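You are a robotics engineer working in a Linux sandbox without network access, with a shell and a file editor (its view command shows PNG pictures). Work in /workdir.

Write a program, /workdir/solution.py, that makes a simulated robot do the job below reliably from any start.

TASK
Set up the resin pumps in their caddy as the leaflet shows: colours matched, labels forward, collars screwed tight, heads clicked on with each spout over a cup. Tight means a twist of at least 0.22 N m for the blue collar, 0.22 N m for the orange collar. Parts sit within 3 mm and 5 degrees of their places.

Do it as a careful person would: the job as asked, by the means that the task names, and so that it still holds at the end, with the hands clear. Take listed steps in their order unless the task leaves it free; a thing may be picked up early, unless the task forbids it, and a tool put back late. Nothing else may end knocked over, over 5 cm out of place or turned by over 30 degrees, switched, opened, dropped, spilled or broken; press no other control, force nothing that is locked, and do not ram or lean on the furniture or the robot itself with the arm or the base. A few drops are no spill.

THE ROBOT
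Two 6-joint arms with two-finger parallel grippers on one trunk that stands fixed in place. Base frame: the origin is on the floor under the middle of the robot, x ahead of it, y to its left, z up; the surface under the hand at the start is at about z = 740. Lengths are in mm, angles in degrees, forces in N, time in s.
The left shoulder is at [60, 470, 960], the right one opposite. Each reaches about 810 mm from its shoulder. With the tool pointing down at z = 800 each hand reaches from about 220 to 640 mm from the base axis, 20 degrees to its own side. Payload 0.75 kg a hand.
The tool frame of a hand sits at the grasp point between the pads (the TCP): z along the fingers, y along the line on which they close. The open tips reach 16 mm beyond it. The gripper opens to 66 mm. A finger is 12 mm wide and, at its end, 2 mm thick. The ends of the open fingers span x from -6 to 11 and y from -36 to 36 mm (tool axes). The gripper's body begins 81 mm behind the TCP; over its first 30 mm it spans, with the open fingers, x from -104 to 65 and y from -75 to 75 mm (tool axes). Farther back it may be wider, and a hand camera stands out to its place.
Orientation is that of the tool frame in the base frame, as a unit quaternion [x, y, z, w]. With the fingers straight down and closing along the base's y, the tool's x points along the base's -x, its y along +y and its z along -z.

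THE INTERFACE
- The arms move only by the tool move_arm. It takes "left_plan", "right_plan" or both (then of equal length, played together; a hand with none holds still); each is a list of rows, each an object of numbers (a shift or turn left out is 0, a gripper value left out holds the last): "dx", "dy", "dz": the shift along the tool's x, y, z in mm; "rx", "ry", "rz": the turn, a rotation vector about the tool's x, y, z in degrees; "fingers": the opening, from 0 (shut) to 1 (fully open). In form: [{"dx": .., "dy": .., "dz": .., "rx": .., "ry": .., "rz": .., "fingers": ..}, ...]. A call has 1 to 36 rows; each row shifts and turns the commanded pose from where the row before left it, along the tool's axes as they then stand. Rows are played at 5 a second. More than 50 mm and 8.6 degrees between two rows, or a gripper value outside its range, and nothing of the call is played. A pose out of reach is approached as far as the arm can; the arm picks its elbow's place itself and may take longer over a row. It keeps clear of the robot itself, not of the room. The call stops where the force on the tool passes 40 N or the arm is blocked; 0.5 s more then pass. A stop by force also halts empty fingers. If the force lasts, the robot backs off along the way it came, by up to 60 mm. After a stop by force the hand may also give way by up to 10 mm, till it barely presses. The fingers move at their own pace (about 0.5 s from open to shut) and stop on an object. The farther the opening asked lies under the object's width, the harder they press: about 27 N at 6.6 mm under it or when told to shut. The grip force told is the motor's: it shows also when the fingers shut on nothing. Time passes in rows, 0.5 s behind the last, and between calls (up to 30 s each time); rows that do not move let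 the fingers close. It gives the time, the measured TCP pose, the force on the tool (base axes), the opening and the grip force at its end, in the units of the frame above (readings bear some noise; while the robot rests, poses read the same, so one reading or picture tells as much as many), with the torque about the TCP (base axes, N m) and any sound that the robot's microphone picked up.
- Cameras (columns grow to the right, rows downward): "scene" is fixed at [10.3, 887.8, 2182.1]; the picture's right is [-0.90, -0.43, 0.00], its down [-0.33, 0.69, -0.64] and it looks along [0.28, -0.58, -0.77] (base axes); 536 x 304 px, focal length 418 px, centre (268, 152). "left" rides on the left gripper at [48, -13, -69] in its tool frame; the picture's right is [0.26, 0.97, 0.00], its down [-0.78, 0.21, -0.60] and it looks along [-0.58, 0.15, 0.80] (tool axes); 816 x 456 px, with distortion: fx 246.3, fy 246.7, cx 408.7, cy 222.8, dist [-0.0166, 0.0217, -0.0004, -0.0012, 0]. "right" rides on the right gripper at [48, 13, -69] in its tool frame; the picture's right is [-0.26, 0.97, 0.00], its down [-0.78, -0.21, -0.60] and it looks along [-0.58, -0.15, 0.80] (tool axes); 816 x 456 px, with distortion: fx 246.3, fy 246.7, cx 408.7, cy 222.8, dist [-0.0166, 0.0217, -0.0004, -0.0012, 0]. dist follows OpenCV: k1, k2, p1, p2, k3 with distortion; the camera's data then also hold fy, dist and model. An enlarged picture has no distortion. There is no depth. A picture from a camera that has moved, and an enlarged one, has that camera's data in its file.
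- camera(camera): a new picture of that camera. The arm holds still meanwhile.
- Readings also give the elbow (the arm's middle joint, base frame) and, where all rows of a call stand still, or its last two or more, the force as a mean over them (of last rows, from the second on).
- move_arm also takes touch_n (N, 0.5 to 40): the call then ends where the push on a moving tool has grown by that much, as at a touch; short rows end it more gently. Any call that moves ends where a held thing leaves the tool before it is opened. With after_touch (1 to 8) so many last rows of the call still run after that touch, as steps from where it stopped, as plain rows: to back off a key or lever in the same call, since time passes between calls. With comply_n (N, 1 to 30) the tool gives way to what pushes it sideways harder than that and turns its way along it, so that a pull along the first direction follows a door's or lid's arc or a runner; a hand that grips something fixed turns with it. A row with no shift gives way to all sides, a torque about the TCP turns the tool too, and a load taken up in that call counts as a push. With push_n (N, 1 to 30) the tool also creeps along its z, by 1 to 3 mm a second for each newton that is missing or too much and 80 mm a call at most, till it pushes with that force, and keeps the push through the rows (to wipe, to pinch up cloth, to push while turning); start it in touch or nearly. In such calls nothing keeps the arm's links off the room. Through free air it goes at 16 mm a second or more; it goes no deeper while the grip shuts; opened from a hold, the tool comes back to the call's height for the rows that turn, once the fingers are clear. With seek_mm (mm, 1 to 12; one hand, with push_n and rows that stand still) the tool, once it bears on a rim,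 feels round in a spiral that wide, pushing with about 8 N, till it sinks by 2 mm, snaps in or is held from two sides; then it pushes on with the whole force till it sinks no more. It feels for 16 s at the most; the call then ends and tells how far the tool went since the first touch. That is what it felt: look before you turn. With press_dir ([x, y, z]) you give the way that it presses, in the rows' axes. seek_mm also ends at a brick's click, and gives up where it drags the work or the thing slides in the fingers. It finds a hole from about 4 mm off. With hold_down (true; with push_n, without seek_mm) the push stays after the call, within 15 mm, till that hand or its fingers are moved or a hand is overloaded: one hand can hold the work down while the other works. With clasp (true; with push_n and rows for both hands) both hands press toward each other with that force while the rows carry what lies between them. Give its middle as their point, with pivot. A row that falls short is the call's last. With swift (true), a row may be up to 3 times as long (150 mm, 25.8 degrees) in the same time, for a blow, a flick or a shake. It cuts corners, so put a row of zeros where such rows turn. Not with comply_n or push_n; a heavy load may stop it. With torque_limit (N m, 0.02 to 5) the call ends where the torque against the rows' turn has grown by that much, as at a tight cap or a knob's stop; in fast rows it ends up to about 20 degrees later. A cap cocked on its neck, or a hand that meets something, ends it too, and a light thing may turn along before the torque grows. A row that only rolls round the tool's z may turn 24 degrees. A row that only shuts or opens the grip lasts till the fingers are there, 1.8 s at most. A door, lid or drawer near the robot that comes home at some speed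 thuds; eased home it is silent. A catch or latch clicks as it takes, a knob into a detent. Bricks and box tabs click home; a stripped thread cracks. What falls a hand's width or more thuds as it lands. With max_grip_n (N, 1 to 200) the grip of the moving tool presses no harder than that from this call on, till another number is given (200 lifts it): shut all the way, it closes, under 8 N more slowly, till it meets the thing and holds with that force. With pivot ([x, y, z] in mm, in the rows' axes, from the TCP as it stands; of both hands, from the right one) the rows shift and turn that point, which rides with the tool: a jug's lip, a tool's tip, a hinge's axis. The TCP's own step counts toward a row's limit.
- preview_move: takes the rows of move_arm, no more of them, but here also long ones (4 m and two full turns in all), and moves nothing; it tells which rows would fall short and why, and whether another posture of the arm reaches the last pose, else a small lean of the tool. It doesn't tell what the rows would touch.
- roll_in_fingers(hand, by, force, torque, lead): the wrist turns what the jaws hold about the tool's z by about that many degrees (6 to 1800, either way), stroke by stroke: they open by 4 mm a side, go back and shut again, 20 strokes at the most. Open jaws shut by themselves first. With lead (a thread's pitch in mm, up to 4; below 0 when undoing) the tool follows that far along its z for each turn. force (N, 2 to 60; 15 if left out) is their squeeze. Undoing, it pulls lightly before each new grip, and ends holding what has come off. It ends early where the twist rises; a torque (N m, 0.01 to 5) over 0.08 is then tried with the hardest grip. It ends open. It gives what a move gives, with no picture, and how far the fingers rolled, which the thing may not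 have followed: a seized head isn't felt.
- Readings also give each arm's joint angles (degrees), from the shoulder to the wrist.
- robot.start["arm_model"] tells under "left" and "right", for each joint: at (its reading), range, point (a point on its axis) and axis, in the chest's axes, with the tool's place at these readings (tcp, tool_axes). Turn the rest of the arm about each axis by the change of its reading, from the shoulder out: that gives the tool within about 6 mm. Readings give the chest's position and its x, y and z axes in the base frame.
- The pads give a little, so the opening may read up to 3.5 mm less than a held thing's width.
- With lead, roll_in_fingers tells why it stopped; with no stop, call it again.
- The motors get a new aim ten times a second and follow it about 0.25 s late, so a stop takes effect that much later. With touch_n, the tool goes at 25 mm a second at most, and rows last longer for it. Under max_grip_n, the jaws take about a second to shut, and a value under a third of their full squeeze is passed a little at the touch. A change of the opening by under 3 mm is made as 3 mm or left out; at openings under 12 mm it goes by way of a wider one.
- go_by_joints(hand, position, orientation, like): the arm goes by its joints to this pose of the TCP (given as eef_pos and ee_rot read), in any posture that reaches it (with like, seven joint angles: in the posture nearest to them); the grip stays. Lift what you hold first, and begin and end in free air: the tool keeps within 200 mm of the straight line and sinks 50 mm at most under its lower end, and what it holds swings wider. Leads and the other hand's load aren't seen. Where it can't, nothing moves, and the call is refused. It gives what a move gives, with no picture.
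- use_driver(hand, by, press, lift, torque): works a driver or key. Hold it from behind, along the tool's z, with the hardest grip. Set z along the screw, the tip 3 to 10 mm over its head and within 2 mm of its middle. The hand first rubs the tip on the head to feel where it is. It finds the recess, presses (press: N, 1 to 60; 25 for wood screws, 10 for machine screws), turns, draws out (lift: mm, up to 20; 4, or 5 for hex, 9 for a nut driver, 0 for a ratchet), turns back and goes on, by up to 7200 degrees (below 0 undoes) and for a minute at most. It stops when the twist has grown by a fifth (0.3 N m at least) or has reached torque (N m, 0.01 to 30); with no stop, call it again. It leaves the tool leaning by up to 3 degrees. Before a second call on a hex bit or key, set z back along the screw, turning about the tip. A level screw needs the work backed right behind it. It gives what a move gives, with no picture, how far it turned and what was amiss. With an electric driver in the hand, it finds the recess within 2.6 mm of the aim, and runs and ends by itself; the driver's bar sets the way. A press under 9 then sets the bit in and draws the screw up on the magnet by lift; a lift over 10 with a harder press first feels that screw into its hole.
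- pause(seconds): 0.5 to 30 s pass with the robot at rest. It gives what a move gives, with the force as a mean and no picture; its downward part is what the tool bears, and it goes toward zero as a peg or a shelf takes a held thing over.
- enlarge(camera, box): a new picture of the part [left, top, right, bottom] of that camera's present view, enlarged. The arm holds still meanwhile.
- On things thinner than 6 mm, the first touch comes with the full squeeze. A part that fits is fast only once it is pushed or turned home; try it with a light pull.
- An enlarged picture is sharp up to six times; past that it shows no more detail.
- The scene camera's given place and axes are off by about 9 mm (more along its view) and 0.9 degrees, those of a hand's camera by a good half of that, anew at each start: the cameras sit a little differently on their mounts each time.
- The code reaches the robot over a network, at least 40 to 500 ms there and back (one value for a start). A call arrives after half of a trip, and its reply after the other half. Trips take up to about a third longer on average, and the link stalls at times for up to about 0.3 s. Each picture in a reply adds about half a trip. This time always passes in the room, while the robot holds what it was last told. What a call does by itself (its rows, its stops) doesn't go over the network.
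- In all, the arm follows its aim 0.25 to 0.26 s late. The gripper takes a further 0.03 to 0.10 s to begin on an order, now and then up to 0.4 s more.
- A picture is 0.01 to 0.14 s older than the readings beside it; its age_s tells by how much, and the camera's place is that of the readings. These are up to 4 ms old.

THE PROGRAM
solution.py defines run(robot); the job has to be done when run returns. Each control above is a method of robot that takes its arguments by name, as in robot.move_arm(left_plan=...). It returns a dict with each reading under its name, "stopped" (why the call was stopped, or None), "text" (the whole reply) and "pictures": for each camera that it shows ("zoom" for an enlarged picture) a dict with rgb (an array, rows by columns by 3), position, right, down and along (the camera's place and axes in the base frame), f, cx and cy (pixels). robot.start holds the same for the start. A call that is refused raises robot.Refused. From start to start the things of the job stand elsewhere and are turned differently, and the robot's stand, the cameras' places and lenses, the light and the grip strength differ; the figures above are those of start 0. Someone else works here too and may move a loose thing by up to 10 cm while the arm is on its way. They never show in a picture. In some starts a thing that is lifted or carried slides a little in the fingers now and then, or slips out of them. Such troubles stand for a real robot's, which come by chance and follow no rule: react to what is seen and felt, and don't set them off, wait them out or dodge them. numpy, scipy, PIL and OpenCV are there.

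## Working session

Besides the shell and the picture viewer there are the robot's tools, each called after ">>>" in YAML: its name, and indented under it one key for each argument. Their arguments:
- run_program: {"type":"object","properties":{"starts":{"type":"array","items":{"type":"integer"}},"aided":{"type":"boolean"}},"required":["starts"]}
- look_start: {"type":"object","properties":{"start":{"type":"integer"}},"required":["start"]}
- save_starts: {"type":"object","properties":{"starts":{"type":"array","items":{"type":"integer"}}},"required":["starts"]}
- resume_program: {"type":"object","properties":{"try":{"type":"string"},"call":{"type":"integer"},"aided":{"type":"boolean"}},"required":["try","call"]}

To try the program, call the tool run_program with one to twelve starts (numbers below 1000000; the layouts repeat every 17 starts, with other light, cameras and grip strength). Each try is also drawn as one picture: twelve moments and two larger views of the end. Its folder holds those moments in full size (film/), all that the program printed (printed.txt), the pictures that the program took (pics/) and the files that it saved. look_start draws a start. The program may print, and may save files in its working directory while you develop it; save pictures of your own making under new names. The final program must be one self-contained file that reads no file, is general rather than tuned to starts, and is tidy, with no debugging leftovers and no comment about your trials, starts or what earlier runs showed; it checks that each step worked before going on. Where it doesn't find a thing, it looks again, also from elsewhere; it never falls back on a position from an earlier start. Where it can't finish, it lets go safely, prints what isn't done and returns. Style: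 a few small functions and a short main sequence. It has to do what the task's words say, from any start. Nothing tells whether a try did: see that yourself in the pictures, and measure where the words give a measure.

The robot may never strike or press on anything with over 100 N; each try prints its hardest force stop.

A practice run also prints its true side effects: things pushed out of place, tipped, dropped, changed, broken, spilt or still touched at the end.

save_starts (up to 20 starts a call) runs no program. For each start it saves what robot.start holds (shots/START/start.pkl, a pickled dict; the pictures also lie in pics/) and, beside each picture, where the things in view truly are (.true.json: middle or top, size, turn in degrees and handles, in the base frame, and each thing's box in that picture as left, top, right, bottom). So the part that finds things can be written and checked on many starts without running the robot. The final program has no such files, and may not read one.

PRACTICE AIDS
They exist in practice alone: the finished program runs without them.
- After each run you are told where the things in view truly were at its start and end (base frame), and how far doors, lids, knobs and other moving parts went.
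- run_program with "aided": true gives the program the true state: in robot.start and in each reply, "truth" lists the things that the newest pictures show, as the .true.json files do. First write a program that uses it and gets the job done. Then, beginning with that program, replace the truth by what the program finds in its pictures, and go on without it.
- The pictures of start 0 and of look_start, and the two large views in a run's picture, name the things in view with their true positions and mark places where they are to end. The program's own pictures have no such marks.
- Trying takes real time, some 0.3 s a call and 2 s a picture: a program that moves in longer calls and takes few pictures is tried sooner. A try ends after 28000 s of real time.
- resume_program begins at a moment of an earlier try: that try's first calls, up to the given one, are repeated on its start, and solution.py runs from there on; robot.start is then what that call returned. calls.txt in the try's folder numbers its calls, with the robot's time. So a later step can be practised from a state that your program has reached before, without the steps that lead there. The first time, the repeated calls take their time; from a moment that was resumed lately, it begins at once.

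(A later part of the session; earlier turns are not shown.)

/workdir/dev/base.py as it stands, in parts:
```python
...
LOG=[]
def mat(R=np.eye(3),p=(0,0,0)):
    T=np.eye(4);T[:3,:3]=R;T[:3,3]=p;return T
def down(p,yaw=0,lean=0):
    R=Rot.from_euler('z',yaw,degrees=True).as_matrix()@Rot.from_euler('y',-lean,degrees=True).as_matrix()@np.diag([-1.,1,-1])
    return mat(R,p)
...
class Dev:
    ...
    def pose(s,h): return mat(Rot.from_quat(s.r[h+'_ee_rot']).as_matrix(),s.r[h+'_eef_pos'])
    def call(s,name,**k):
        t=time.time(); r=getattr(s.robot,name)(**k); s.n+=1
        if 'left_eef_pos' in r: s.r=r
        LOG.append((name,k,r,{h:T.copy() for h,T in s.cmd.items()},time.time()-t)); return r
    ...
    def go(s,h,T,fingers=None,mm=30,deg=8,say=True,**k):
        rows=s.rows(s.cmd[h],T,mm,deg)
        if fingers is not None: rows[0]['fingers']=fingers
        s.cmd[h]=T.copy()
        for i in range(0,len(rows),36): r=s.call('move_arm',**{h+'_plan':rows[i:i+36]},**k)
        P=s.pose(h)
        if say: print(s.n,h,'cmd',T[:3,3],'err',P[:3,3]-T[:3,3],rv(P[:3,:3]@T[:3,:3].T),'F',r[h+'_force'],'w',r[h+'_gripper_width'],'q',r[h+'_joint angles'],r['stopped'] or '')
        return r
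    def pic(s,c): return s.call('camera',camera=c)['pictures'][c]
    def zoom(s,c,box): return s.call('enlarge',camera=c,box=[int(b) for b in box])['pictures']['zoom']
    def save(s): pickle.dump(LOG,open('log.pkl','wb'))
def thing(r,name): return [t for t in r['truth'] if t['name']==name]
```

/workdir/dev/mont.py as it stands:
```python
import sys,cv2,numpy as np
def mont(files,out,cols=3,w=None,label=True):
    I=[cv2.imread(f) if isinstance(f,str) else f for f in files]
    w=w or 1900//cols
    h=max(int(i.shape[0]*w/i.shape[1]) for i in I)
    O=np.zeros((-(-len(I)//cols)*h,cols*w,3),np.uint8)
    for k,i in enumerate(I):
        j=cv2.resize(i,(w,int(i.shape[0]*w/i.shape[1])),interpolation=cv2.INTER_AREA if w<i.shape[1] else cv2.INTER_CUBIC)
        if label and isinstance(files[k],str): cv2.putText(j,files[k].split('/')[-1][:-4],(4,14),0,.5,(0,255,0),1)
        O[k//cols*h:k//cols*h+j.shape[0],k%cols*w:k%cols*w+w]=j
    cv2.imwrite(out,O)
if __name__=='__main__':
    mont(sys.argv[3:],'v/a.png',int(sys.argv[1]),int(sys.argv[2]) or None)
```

View /workdir/v/a.png

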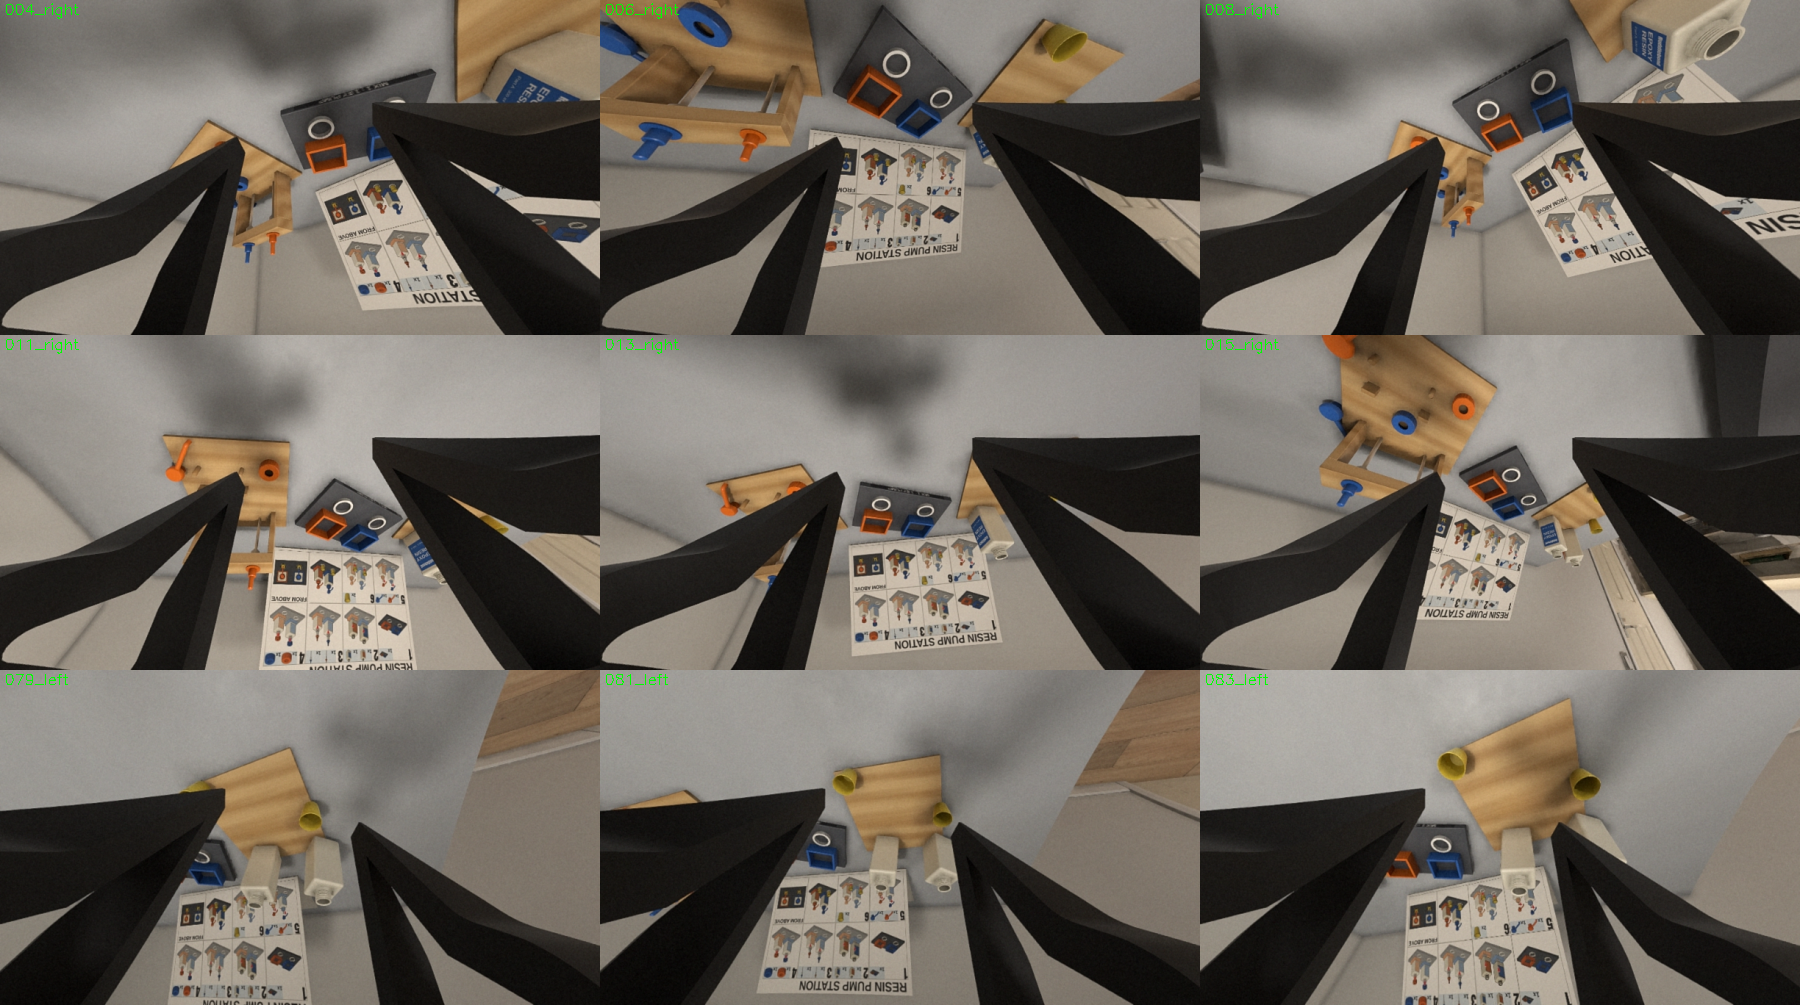

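```bash
cd /workdir; cat > dev/kinfit.py <<'E'
import pickle,numpy as np
from scipy.spatial.transform import Rotation as Rot
from scipy.optimize import least_squares
np.set_printoptions(precision=2,suppress=True,linewidth=200)
def Rr(a,d): return Rot.from_euler(a,d,degrees=True).as_matrix()
def fk(q,sg,P):
    a1,a2,l2,l3=P[:4]
    R=Rr('z',sg*q[0]); p=np.array([60,-sg*470,960.])
    R=R@Rr('y',q[1]); p=p+R@[a1,0,a2]
    R=R@Rr('y',q[3]+P[4]); p=p+R@[l2,0,0]
    R=R@Rr('x',sg*q[4])@Rr('y',q[5]+P[5])@Rr('x',sg*q[6]); p=p+R@[l3,0,0]
    return R@np.array([[0,0,1],[0,1,0],[-1,0,0.]]),p
for run in('004_start14','004_start7'):
  L=pickle.load(open(f'runs/{run}/log.pkl','rb'))
  for h,sg in(('right',1),('left',-1)):
    D=[l[2] for l in L[1:] if l[0]=='move_arm' and h+'_plan' in l[1]]
    def res(P):
        o=[]
        for r in D:
            R,p=fk(r[h+'_joint angles'],sg,P)
            o+=[*(p-r[h+'_eef_pos']),*(5*Rot.from_matrix(R@Rot.from_quat(r[h+'_ee_rot']).as_matrix().T).as_rotvec(degrees=True))]
        return np.array(o)
    s=least_squares(res,[60,300,300,200,-90,0]); print(h,s.x,s.fun.reshape(-1,6).std(0),s.fun.reshape(-1,6).mean(0))
    C=[]
    for a,b in zip(L[1:],L[2:]):
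        if b[0]=='camera' and b[1]['camera']==h:
            r=a[2];p=b[2]['pictures'][h];R=Rot.from_quat(r[h+'_ee_rot']).as_matrix()
            C.append([*(R.T@(p['position']-r[h+'_eef_pos'])),*(R.T@p['right']*100),*(R.T@p['down']*100),*(R.T@p['along']*100)])
    print(np.mean(C,0),np.std(C,0))
E
python3 dev/kinfit.py
```

```text
right [ 59.29 299.85 300.23 199.39 -89.93  -0.11] [0.23 0.23 0.29 0.31 0.32 0.29] [-0.01  0.01 -0.    0.15  0.16  0.27]
[ 47.99  12.27 -68.95 -25.63  96.66  -0.03 -77.61 -20.59 -59.61 -57.62 -15.26  80.29] [0.39 0.26 0.28 0.15 0.04 0.14 0.12 0.11 0.13 0.12 0.17 0.1 ]
left [ 59.39 299.98 300.2  199.5  -89.96  -0.07] [0.22 0.26 0.23 0.25 0.34 0.3 ] [ 0.04  0.04  0.    0.03 -0.01 -0.02]
[ 47.32 -12.62 -68.89  25.56  96.68   0.02 -77.6   20.53 -59.64 -57.66  15.23  80.27] [0.37 0.28 0.24 0.15 0.04 0.11 0.05 0.12 0.07 0.09 0.13 0.05]
right [ 59.6  300.03 299.91 199.84 -90.01  -0.02] [0.24 0.24 0.33 0.31 0.32 0.24] [-0.02  0.02 -0.    0.15  0.14  0.15]
[ 47.52  13.13 -68.79 -25.74  96.63  -0.05 -77.59 -20.7  -59.6  -57.6  -15.3   80.3 ] [0.53 0.46 0.35 0.18 0.05 0.21 0.13 0.1  0.15 0.14 0.26 0.11]
left [ 59.5  299.86 300.04 199.49 -89.98  -0.05] [0.22 0.19 0.31 0.27 0.32 0.24] [-0.06 -0.09 -0.    0.03 -0.02 -0.25]
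[ 47.88 -12.59 -68.98  25.54  96.68  -0.05 -77.63  20.47 -59.62 -57.63  15.27  80.28] [0.75 0.23 0.37 0.19 0.05 0.14 0.14 0.18 0.22 0.24 0.15 0.17]
```

```bash
cd /workdir; cat >> dev/base.py <<'E'
SG={'left':-1,'right':1}
def Rr(a,d): return Rot.from_euler(a,d,degrees=True).as_matrix()
TOOL=np.array([[0,0,1],[0,1,0],[-1,0,0.]])
def fk(h,q):
    sg=SG[h]
    R=Rr('z',sg*q[0])@Rr('y',q[1]); p=np.array([60,-sg*470,960.])+R@[59.55,0,300]
    R=R@Rr('y',q[2]-90); p=p+R@[300,0,0]
    R=R@Rr('x',sg*q[3])@Rr('y',q[4])@Rr('x',sg*q[5])
    return mat(R@TOOL,p+R@[199.7,0,0])
def ik(h,T):
    sg=SG[h]; w=T[:3,3]-199.7*T[:3,2]-[60,-sg*470,960.]
    q0=np.degrees(np.arctan2(w[1],w[0])); r=np.hypot(w[0],w[1]); D=np.hypot(r,w[2]); a=np.hypot(59.55,300)
    if D>598 or D<150: return None
    up=np.degrees(np.arctan2(w[2],r)+np.arccos((a*a+D*D-300**2)/(2*a*D)))
    q1=np.degrees(np.arctan2(300,59.55))-up
    inner=np.degrees(np.arccos((a*a+300**2-D*D)/(2*a*300)))
    q2=90+np.degrees(np.arctan2(300,59.55))-(180-(180-inner))+0
    q2=90-(up-(180-inner))-q1
    M=(Rr('z',q0)@Rr('y',q1+q2-90)).T@T[:3,:3]@TOOL.T
    a4,a5,a6=Rot.from_matrix(M).as_euler('XYX',degrees=True)
    q=np.array([sg*q0,q1,q2,sg*a4,a5,sg*a6])
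    lo=np.array([-175,-104,2,-175,-105,-175])+4; hi=np.array([175,70,178,175,126,175])-4
    return q if (q>lo).all() and (q<hi).all() else None
def camT(h):
    s=-SG[h]
    r=np.array([.2555*s,.9668,0]); a=np.array([-.5763,.1523*s,.8029]); a/=np.linalg.norm(a); r-=a*(a@r); r/=np.linalg.norm(r)
    return mat(np.c_[r,np.cross(a,r),a],[47.7,-12.6*s,-68.9])
def proj(p,X):
    d=np.asarray(X,float)-p['position']; z=d@p['along']
    return np.stack([p['cx']+p['f']*(d@p['right'])/z,p['cy']+p['f']*(d@p['down'])/z],-1)
def view(h,X,yaw,lean,dist,roll=0,v=0):
    T=down([0,0,0],yaw,lean)@mat(Rr('z',roll)); C=T@camT(h)
    ray=C[:3,:3]@Rr('x',v)@[0,0,1]
    T[:3,3]=np.array(X)-dist*ray-C[:3,3]; return T
def path_ok(d,h,T):
    A=d.cmd[h]; w=Rot.from_matrix(A[:3,:3].T@T[:3,:3]).as_rotvec(); q0=None
    for t in np.linspace(0,1,25):
        q=ik(h,mat(A[:3,:3]@Rot.from_rotvec(w*t).as_matrix(),A[:3,3]+(T[:3,3]-A[:3,3])*t))
        if q is None or (q0 is not None and abs(q-q0).max()>25) or q[4]<15: return False
        q0=q
    return True
def zoom_on(d,h,X,rad):
    C=d.pose(h)@camT(h); x=C[:3,:3].T@(np.array(X)-C[:3,3])
    u,v=408.7+246.3*x[0]/x[2],222.8+246.3*x[1]/x[2]; r=max(38,246*rad/x[2])
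    return d.zoom(h,[max(0,u-r*1.79),max(0,v-r),min(816,u+r*1.79),min(456,v+r)])
E
cat dev/base.py > solution.py; cat >> solution.py <<'E'
def run(robot):
    d=Dev(robot)
    rng=np.random.default_rng(1)
    d.go('left',down([250,500,1050]),say=False)
    d.go('right',down([250,-500,1050]),say=False)
    sc=d.pic('scene')
    TR=d.call('camera',camera='scene')
    for t in TR['truth']:
        u,v=proj(sc,t['centre']); r=max(26,sc['f']*max(t['size'])*.65/1100)
        d.zoom('scene',[max(0,u-r*1.76),max(0,v-r),min(536,u+r*1.76),min(304,v+r)])
    cad=thing(TR,'pump caddy')[0]['centre']
    for h in('right','left'):
        n=0
        while n<24:
            T=view(h,cad,rng.uniform(-30,70)*SG[h],rng.uniform(-25,35),rng.uniform(250,400),rng.uniform(-40,40),rng.uniform(0,15))
            if T[2,3]<955 or not path_ok(d,h,T): continue
            d.go(h,T,say=False); d.call('pause',seconds=.5); zoom_on(d,h,cad,130); n+=1
        for t in TR['truth']:
            if 'board' in t['name'] or 'caddy' in t['name'] or 'leaf' in t['name'] or t['centre'][1]*SG[h]>0: continue
            n=0
            for i in range(500):
                T=view(h,t['centre'],rng.uniform(-60,60),rng.uniform(-25,40),rng.uniform(200,300),0,rng.uniform(0,10))
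                if T[2,3]<950 or not path_ok(d,h,T): continue
                d.go(h,T,say=False); zoom_on(d,h,t['centre'],max(t['size'])*.6+10); n+=1
                LOG.append(('note',t['name']))
                if n==3: break
        d.go(h,down([250,-SG[h]*400,1050]),say=False)
        for f in(1,.5,0):
            d.go(h,d.cmd[h],fingers=f,say=False); d.call('pause',seconds=.5); d.pic(h); d.zoom(h,[288,130,528,264])
        d.go(h,down([250,-SG[h]*500,1050]),fingers=1,say=False)
    d.save()
E
python3 -c "
exec(open('solution.py').read())
q=[30,20,70,25,80,-40]
for h in SG: print(ik(h,fk(h,q)))
"
```

```text
[ 30.  20.  70.  25.  80. -40.]
[ 30.  20.  70.  25.  80. -40.]
```

>>> run_program:
  starts: [14,1,16]
  aided: true

```text
start 14: the program ran to its end; ended at 219 s after 246 calls; force stops 0; side effects: none; picture: runs/005_start14/film.png
truly, at the start (base frame, mm): pump caddy middle [564.0, -98.0, 760.0], turned -110.0 degrees; square resin bottle middle [593.0, 119.0, 812.0], turned -13.0 degrees; blue pump middle [605.0, -387.0, 830.0], turned -81.0 degrees; dosing cup middle [407.0, 82.0, 769.0], turned -62.0 degrees; square hardener bottle middle [604.0, 245.0, 812.0], turned 53.0 degrees; orange pump middle [593.0, -308.0, 830.0], turned -81.0 degrees; dosing cup middle [499.0, 251.0, 769.0], turned 75.0 degrees; blue collar middle [544.0, -366.0, 757.0], turned 169.0 degrees; blue pump head middle [619.0, -442.0, 753.0], turned 125.0 degrees; orange collar middle [456.0, -304.0, 757.0], turned -81.0 degrees; orange pump head middle [463.0, -448.0, 758.0], turned -112.0 degrees; pump board middle [525.0, -359.0, 806.0], turned -81.0 degrees; bottle board middle [505.0, 155.0, 744.0], turned -88.0 degrees
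truly, at the end (base frame, mm): pump caddy middle [564.0, -98.0, 760.0], turned -110.0 degrees; square resin bottle middle [593.0, 119.0, 812.0], turned -13.0 degrees; blue pump middle [605.0, -387.0, 830.0], turned -81.0 degrees; dosing cup middle [407.0, 82.0, 769.0], turned -62.0 degrees; square hardener bottle middle [604.0, 245.0, 812.0], turned 53.0 degrees; orange pump middle [593.0, -308.0, 830.0], turned -81.0 degrees; dosing cup middle [499.0, 251.0, 769.0], turned 75.0 degrees; blue collar middle [544.0, -366.0, 757.0], turned 169.0 degrees; blue pump head middle [619.0, -442.0, 753.0], turned 125.0 degrees; orange collar middle [456.0, -304.0, 757.0], turned -81.0 degrees; orange pump head middle [463.0, -448.0, 758.0], turned -112.0 degrees; pump board middle [525.0, -359.0, 806.0], turned -81.0 degrees

start 1: the program ran to its end; ended at 244 s after 242 calls; force stops 0; side effects: none; picture: runs/005_start1/film.png
truly, at the start (base frame, mm): pump caddy middle [535.0, -86.0, 760.0], turned -87.0 degrees; square resin bottle middle [691.0, 128.0, 768.0], turned -94.0 degrees; blue pump middle [540.0, -423.0, 830.0], turned -98.0 degrees; dosing cup middle [372.0, 95.0, 756.0], turned 79.0 degrees; square hardener bottle middle [417.0, 208.0, 812.0], turned 36.0 degrees; orange pump middle [551.0, -343.0, 830.0], turned -98.0 degrees; dosing cup middle [494.0, 193.0, 769.0], turned 168.0 degrees; blue collar middle [495.0, -413.0, 757.0], turned -9.0 degrees; blue pump head middle [327.0, -396.0, 753.0], turned -77.0 degrees; orange collar middle [400.0, -319.0, 757.0], turned 132.0 degrees; orange pump head middle [399.0, -522.0, 752.0], turned -107.0 degrees; bottle board middle [516.0, 150.0, 744.0], turned -91.0 degrees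; pump board middle [471.0, -373.0, 806.0], turned -98.0 degrees
truly, at the end (base frame, mm): pump caddy middle [535.0, -86.0, 760.0], turned -87.0 degrees; square resin bottle middle [691.0, 128.0, 768.0], turned -94.0 degrees; blue pump middle [540.0, -423.0, 830.0], turned -98.0 degrees; dosing cup middle [372.0, 95.0, 756.0], turned 79.0 degrees; square hardener bottle middle [417.0, 208.0, 812.0], turned 36.0 degrees; orange pump middle [551.0, -343.0, 830.0], turned -98.0 degrees; dosing cup middle [494.0, 193.0, 769.0], turned 168.0 degrees; blue collar middle [495.0, -413.0, 757.0], turned -9.0 degrees; blue pump head middle [327.0, -396.0, 753.0], turned -77.0 degrees; orange collar middle [400.0, -319.0, 757.0], turned 132.0 degrees; orange pump head middle [399.0, -522.0, 752.0], turned -107.0 degrees; pump board middle [471.0, -373.0, 806.0], turned -98.0 degrees

start 16: the program ran to its end; ended at 270 s after 247 calls; force stops 0; side effects: none; picture: runs/005_start16/film.png
truly, at the start (base frame, mm): pump caddy middle [503.0, -78.0, 760.0], turned 170.0 degrees; square resin bottle middle [496.0, 193.0, 812.0], turned -126.0 degrees; blue pump middle [624.0, -394.0, 830.0], turned -92.0 degrees; dosing cup middle [516.0, 83.0, 769.0], turned -123.0 degrees; square hardener bottle middle [590.0, 239.0, 812.0], turned -140.0 degrees; orange pump middle [626.0, -314.0, 830.0], turned -92.0 degrees; dosing cup middle [384.0, 135.0, 756.0], turned -75.0 degrees; blue collar middle [559.0, -343.0, 757.0], turned -42.0 degrees; blue pump head middle [391.0, -250.0, 752.0], turned -18.0 degrees; orange collar middle [432.0, -375.0, 754.0], turned -140.0 degrees; orange pump head middle [510.0, -446.0, 754.0], turned 43.0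 degrees; pump board middle [550.0, -352.0, 806.0], turned -92.0 degrees; bottle board middle [524.0, 152.0, 744.0], turned -92.0 degrees
truly, at the end (base frame, mm): pump caddy middle [503.0, -78.0, 760.0], turned 170.0 degrees; square resin bottle middle [496.0, 193.0, 812.0], turned -126.0 degrees; blue pump middle [624.0, -394.0, 830.0], turned -92.0 degrees; dosing cup middle [516.0, 83.0, 769.0], turned -123.0 degrees; square hardener bottle middle [590.0, 239.0, 812.0], turned -140.0 degrees; orange pump middle [626.0, -314.0, 830.0], turned -92.0 degrees; dosing cup middle [384.0, 135.0, 756.0], turned -75.0 degrees; blue collar middle [559.0, -343.0, 757.0], turned -42.0 degrees; blue pump head middle [391.0, -250.0, 752.0], turned -18.0 degrees; orange collar middle [432.0, -375.0, 754.0], turned -140.0 degrees; orange pump head middle [510.0, -446.0, 754.0], turned 43.0 degrees
```

```bash
cd /workdir; cat > dev/ld.py <<'E'
import pickle,numpy as np,cv2,sys
sys.path.insert(0,'/workdir/dev')
from mont import mont
def load(run):
    L=pickle.load(open(f'/workdir/runs/{run}/log.pkl','rb')); out=[]; r=L[0][1]
    for i,l in enumerate(L):
        if l[0] in('start','note'): continue
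        if 'left_eef_pos' in l[2]: r=l[2]
        if l[0] in('enlarge','camera'):
            p=dict(list(l[2]['pictures'].values())[0]); p['cam']=l[1]['camera']; p['r']=r; p['zoom']=l[0]=='enlarge'
            p['note']=L[i+1][1] if i+1<len(L) and L[i+1][0]=='note' else None
            p['truth']=l[2].get('truth'); p['cmd']=l[3]; out.append(p)
    return out
E
python3 -c "
import sys; sys.path.insert(0,'dev')
from ld import *
P=load('005_start1')
I=[p['rgb'][...,::-1] for p in P if p['note'] and ('head' in p['note'] or 'collar' in p['note'])]
mont(I,'v/a.png',3,640)
I=[p['rgb'][...,::-1] for p in P if p['note'] and not ('head' in p['note'] or 'collar' in p['note'])]
mont(I,'v/b.png',3,640)
"
```

```text
(no output)
```

View /workdir/v/a.png

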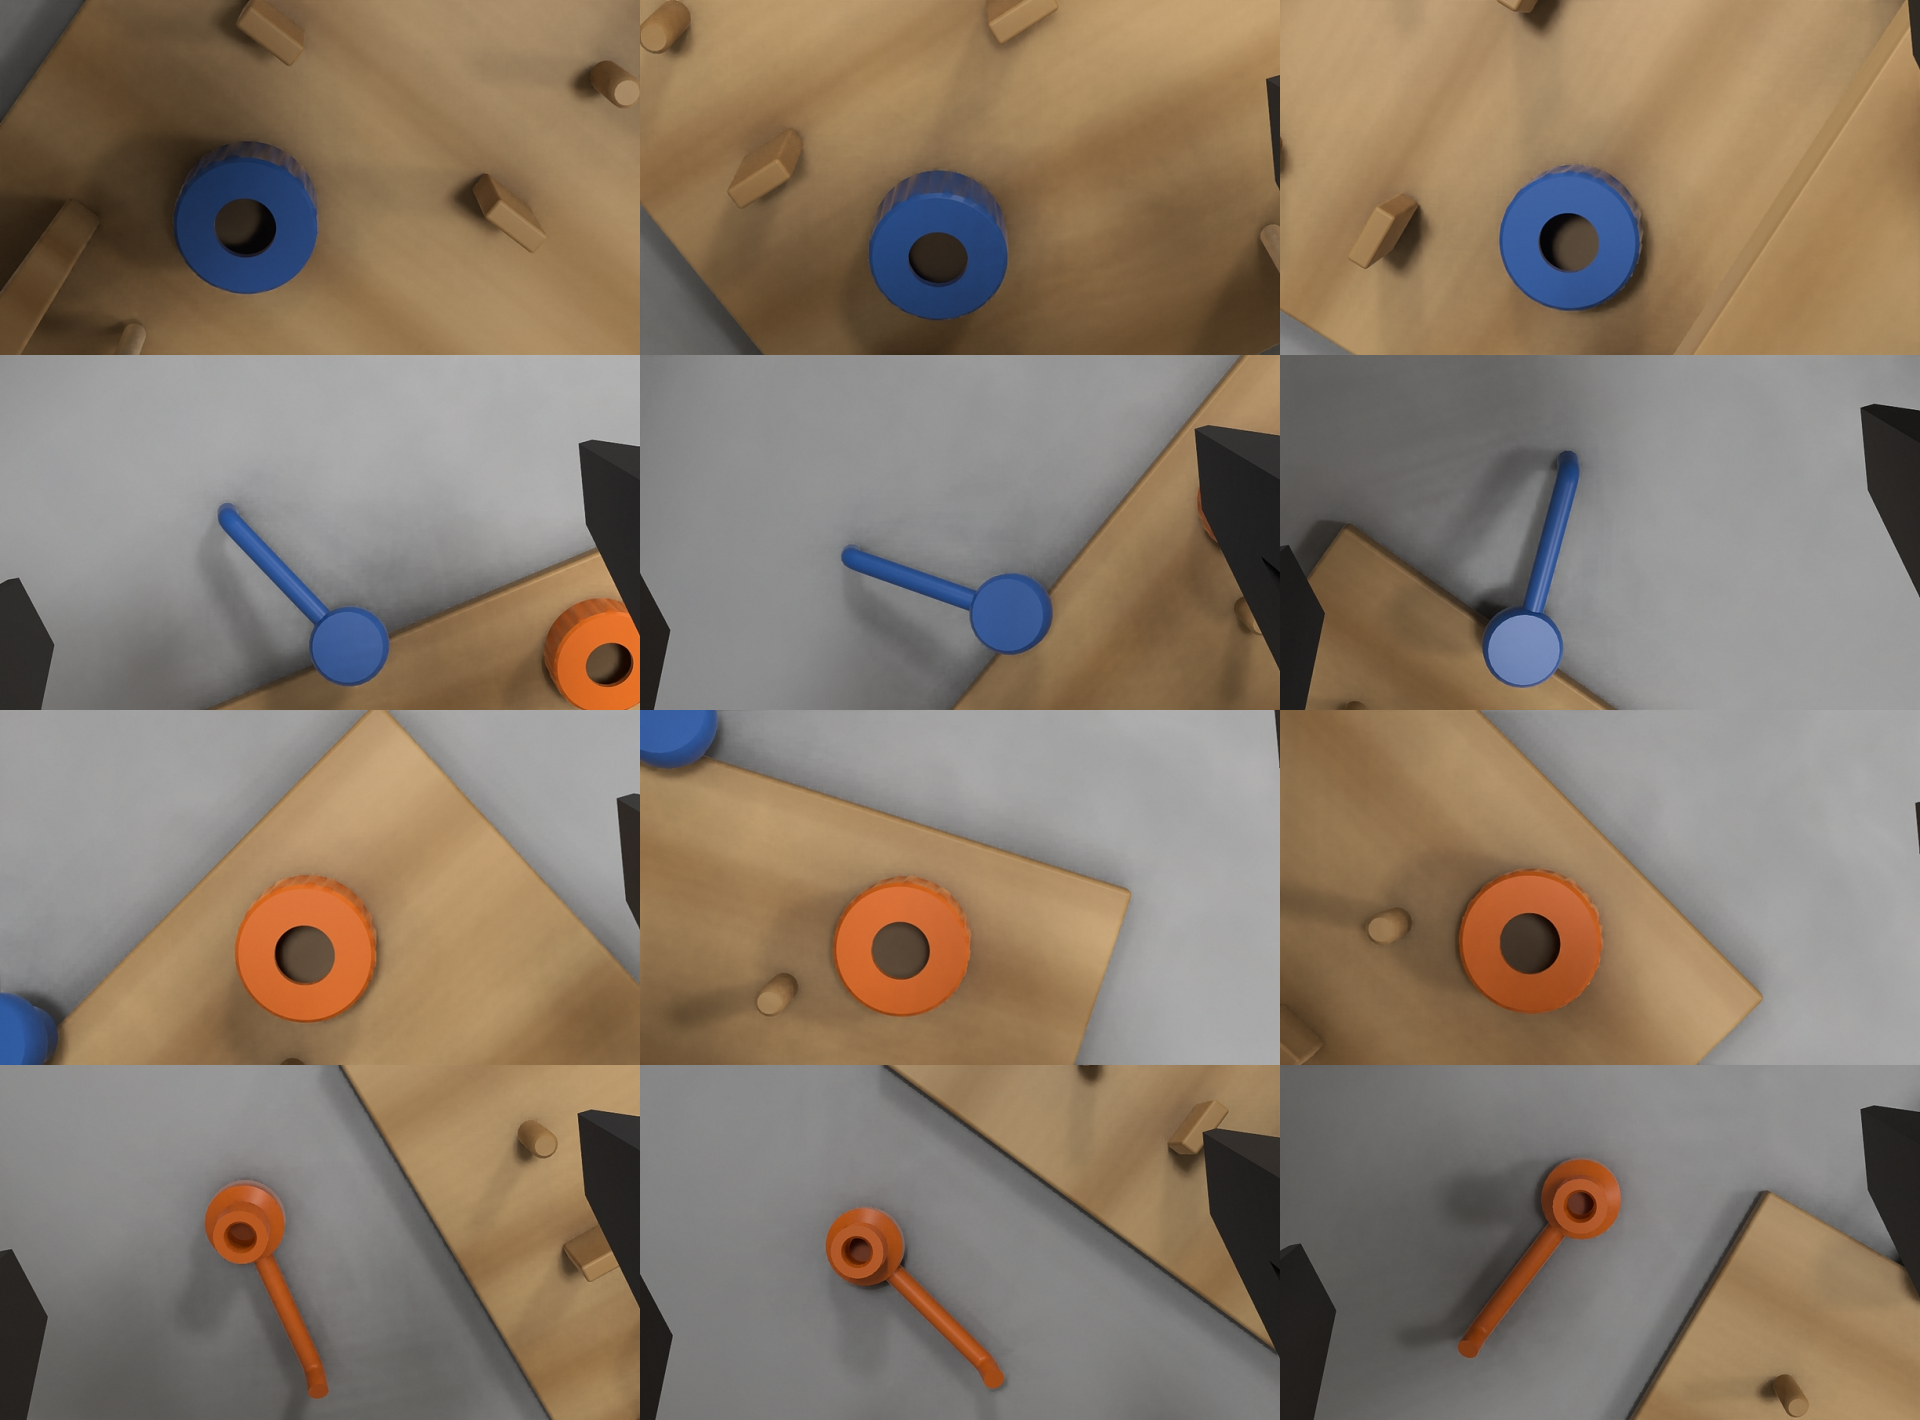

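View /workdir/v/b.png

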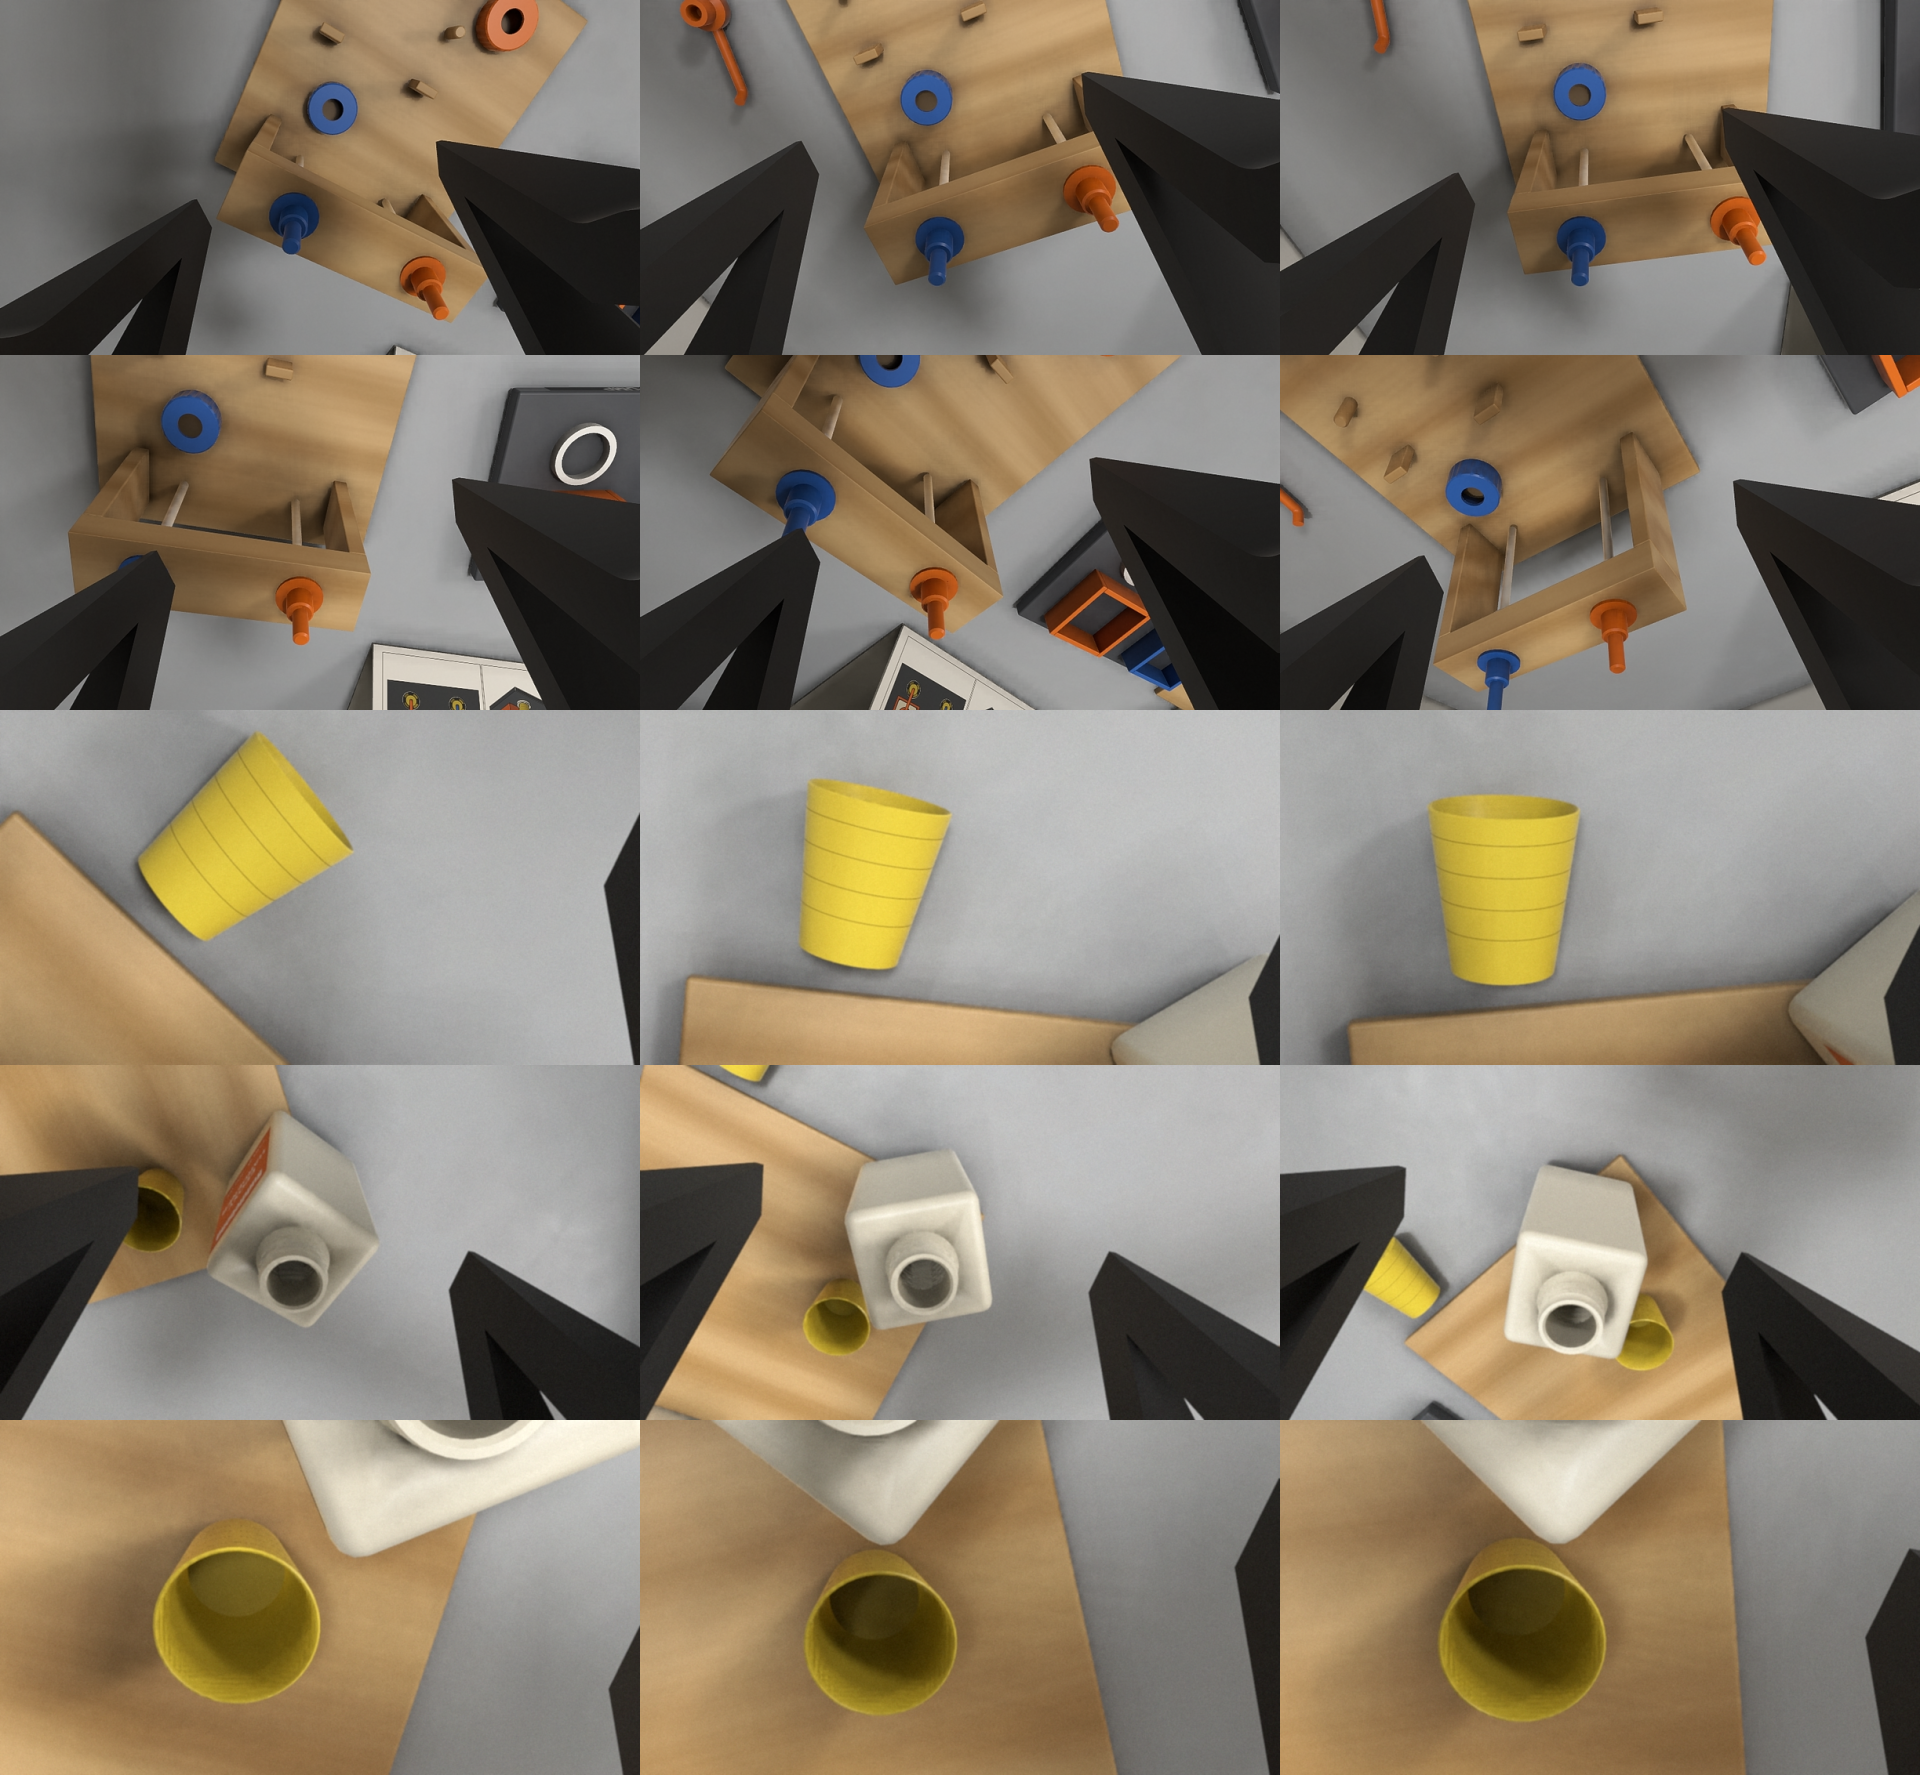

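```bash
cd /workdir; python3 -c "
import sys; sys.path.insert(0,'dev')
from ld import *
P=load('005_start16');Q=load('005_start1');S=load('005_start14')
I=[p['rgb'][...,::-1] for p in P if p['note']=='orange pump head']+[Q[3]['rgb'][...,::-1],Q[2]['rgb'][...,::-1]]
for R in (Q,):
  k=[i for i,p in enumerate(R) if p['cam']!='scene' and not p['zoom']]
  I+=[R[k[0]]['rgb'][...,::-1]]+[R[i+1]['rgb'][...,::-1] for i in k]
mont(I,'v/a.png',3,640)
"
```

```text
(no output)
```

View /workdir/v/a.png

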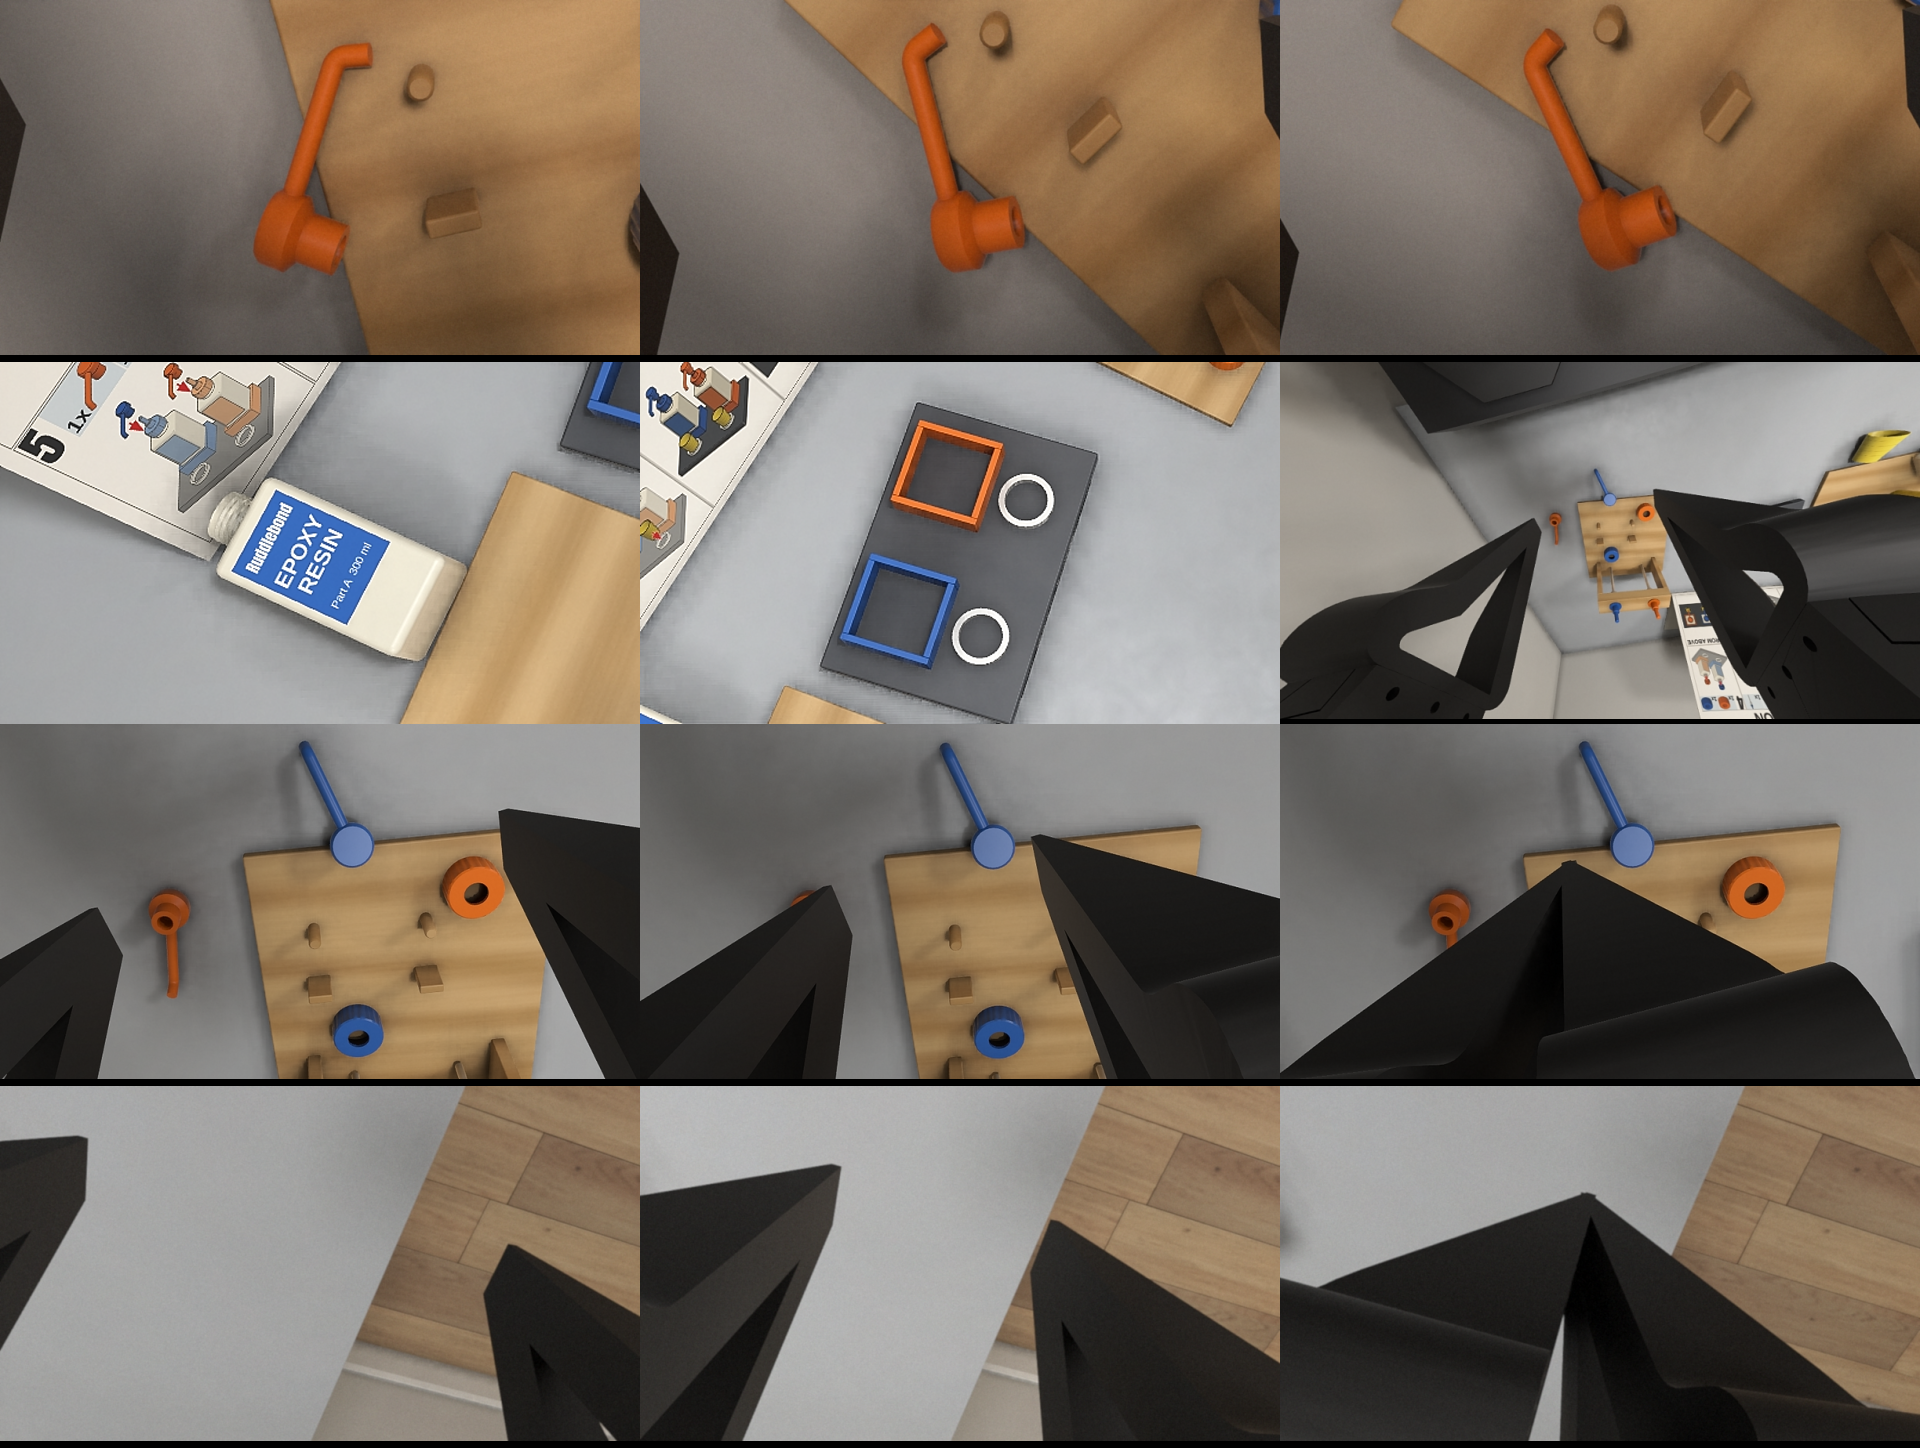

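```bash
cd /workdir; cat dev/base.py > solution.py; cat >> solution.py <<'E'
def run(robot):
    d=Dev(robot)
    d.go('left',down([250,450,1050]),say=False)
    h='right'
    d.go(h,down([520,-178,880],0,20),fingers=.6)
    d.pic(h)
    d.go(h,down([548,-182,780],0,20),mm=15)
    d.pic(h)
    d.go(h,d.cmd[h],fingers=0); d.call('pause',seconds=1);d.pic(h)
    for x in (500,450,400,350):
        d.go(h,down([x,-182,780],0,20),mm=10); d.pic('scene')
    for yaw in (20,40,60):
        d.go(h,down([350,-182,780],yaw,20),deg=4); print(d.r['right_ft_torque']); print(thing(d.call('camera',camera='scene'),'pump caddy'))
    d.go(h,down([350,-182,820],60,20),mm=5); d.zoom('scene',[150,80,400,230]); d.pic(h); print(thing(d.call('camera',camera='scene'),'pump caddy'))
    d.go(h,down([350,-182,780],60,20),mm=5)
    d.go(h,d.cmd[h],fingers=.6); d.call('pause',seconds=1)
    d.go(h,down([300,-300,1000],0,0))
    d.pic('scene')
    d.save()
E
```

```text
(no output)
```

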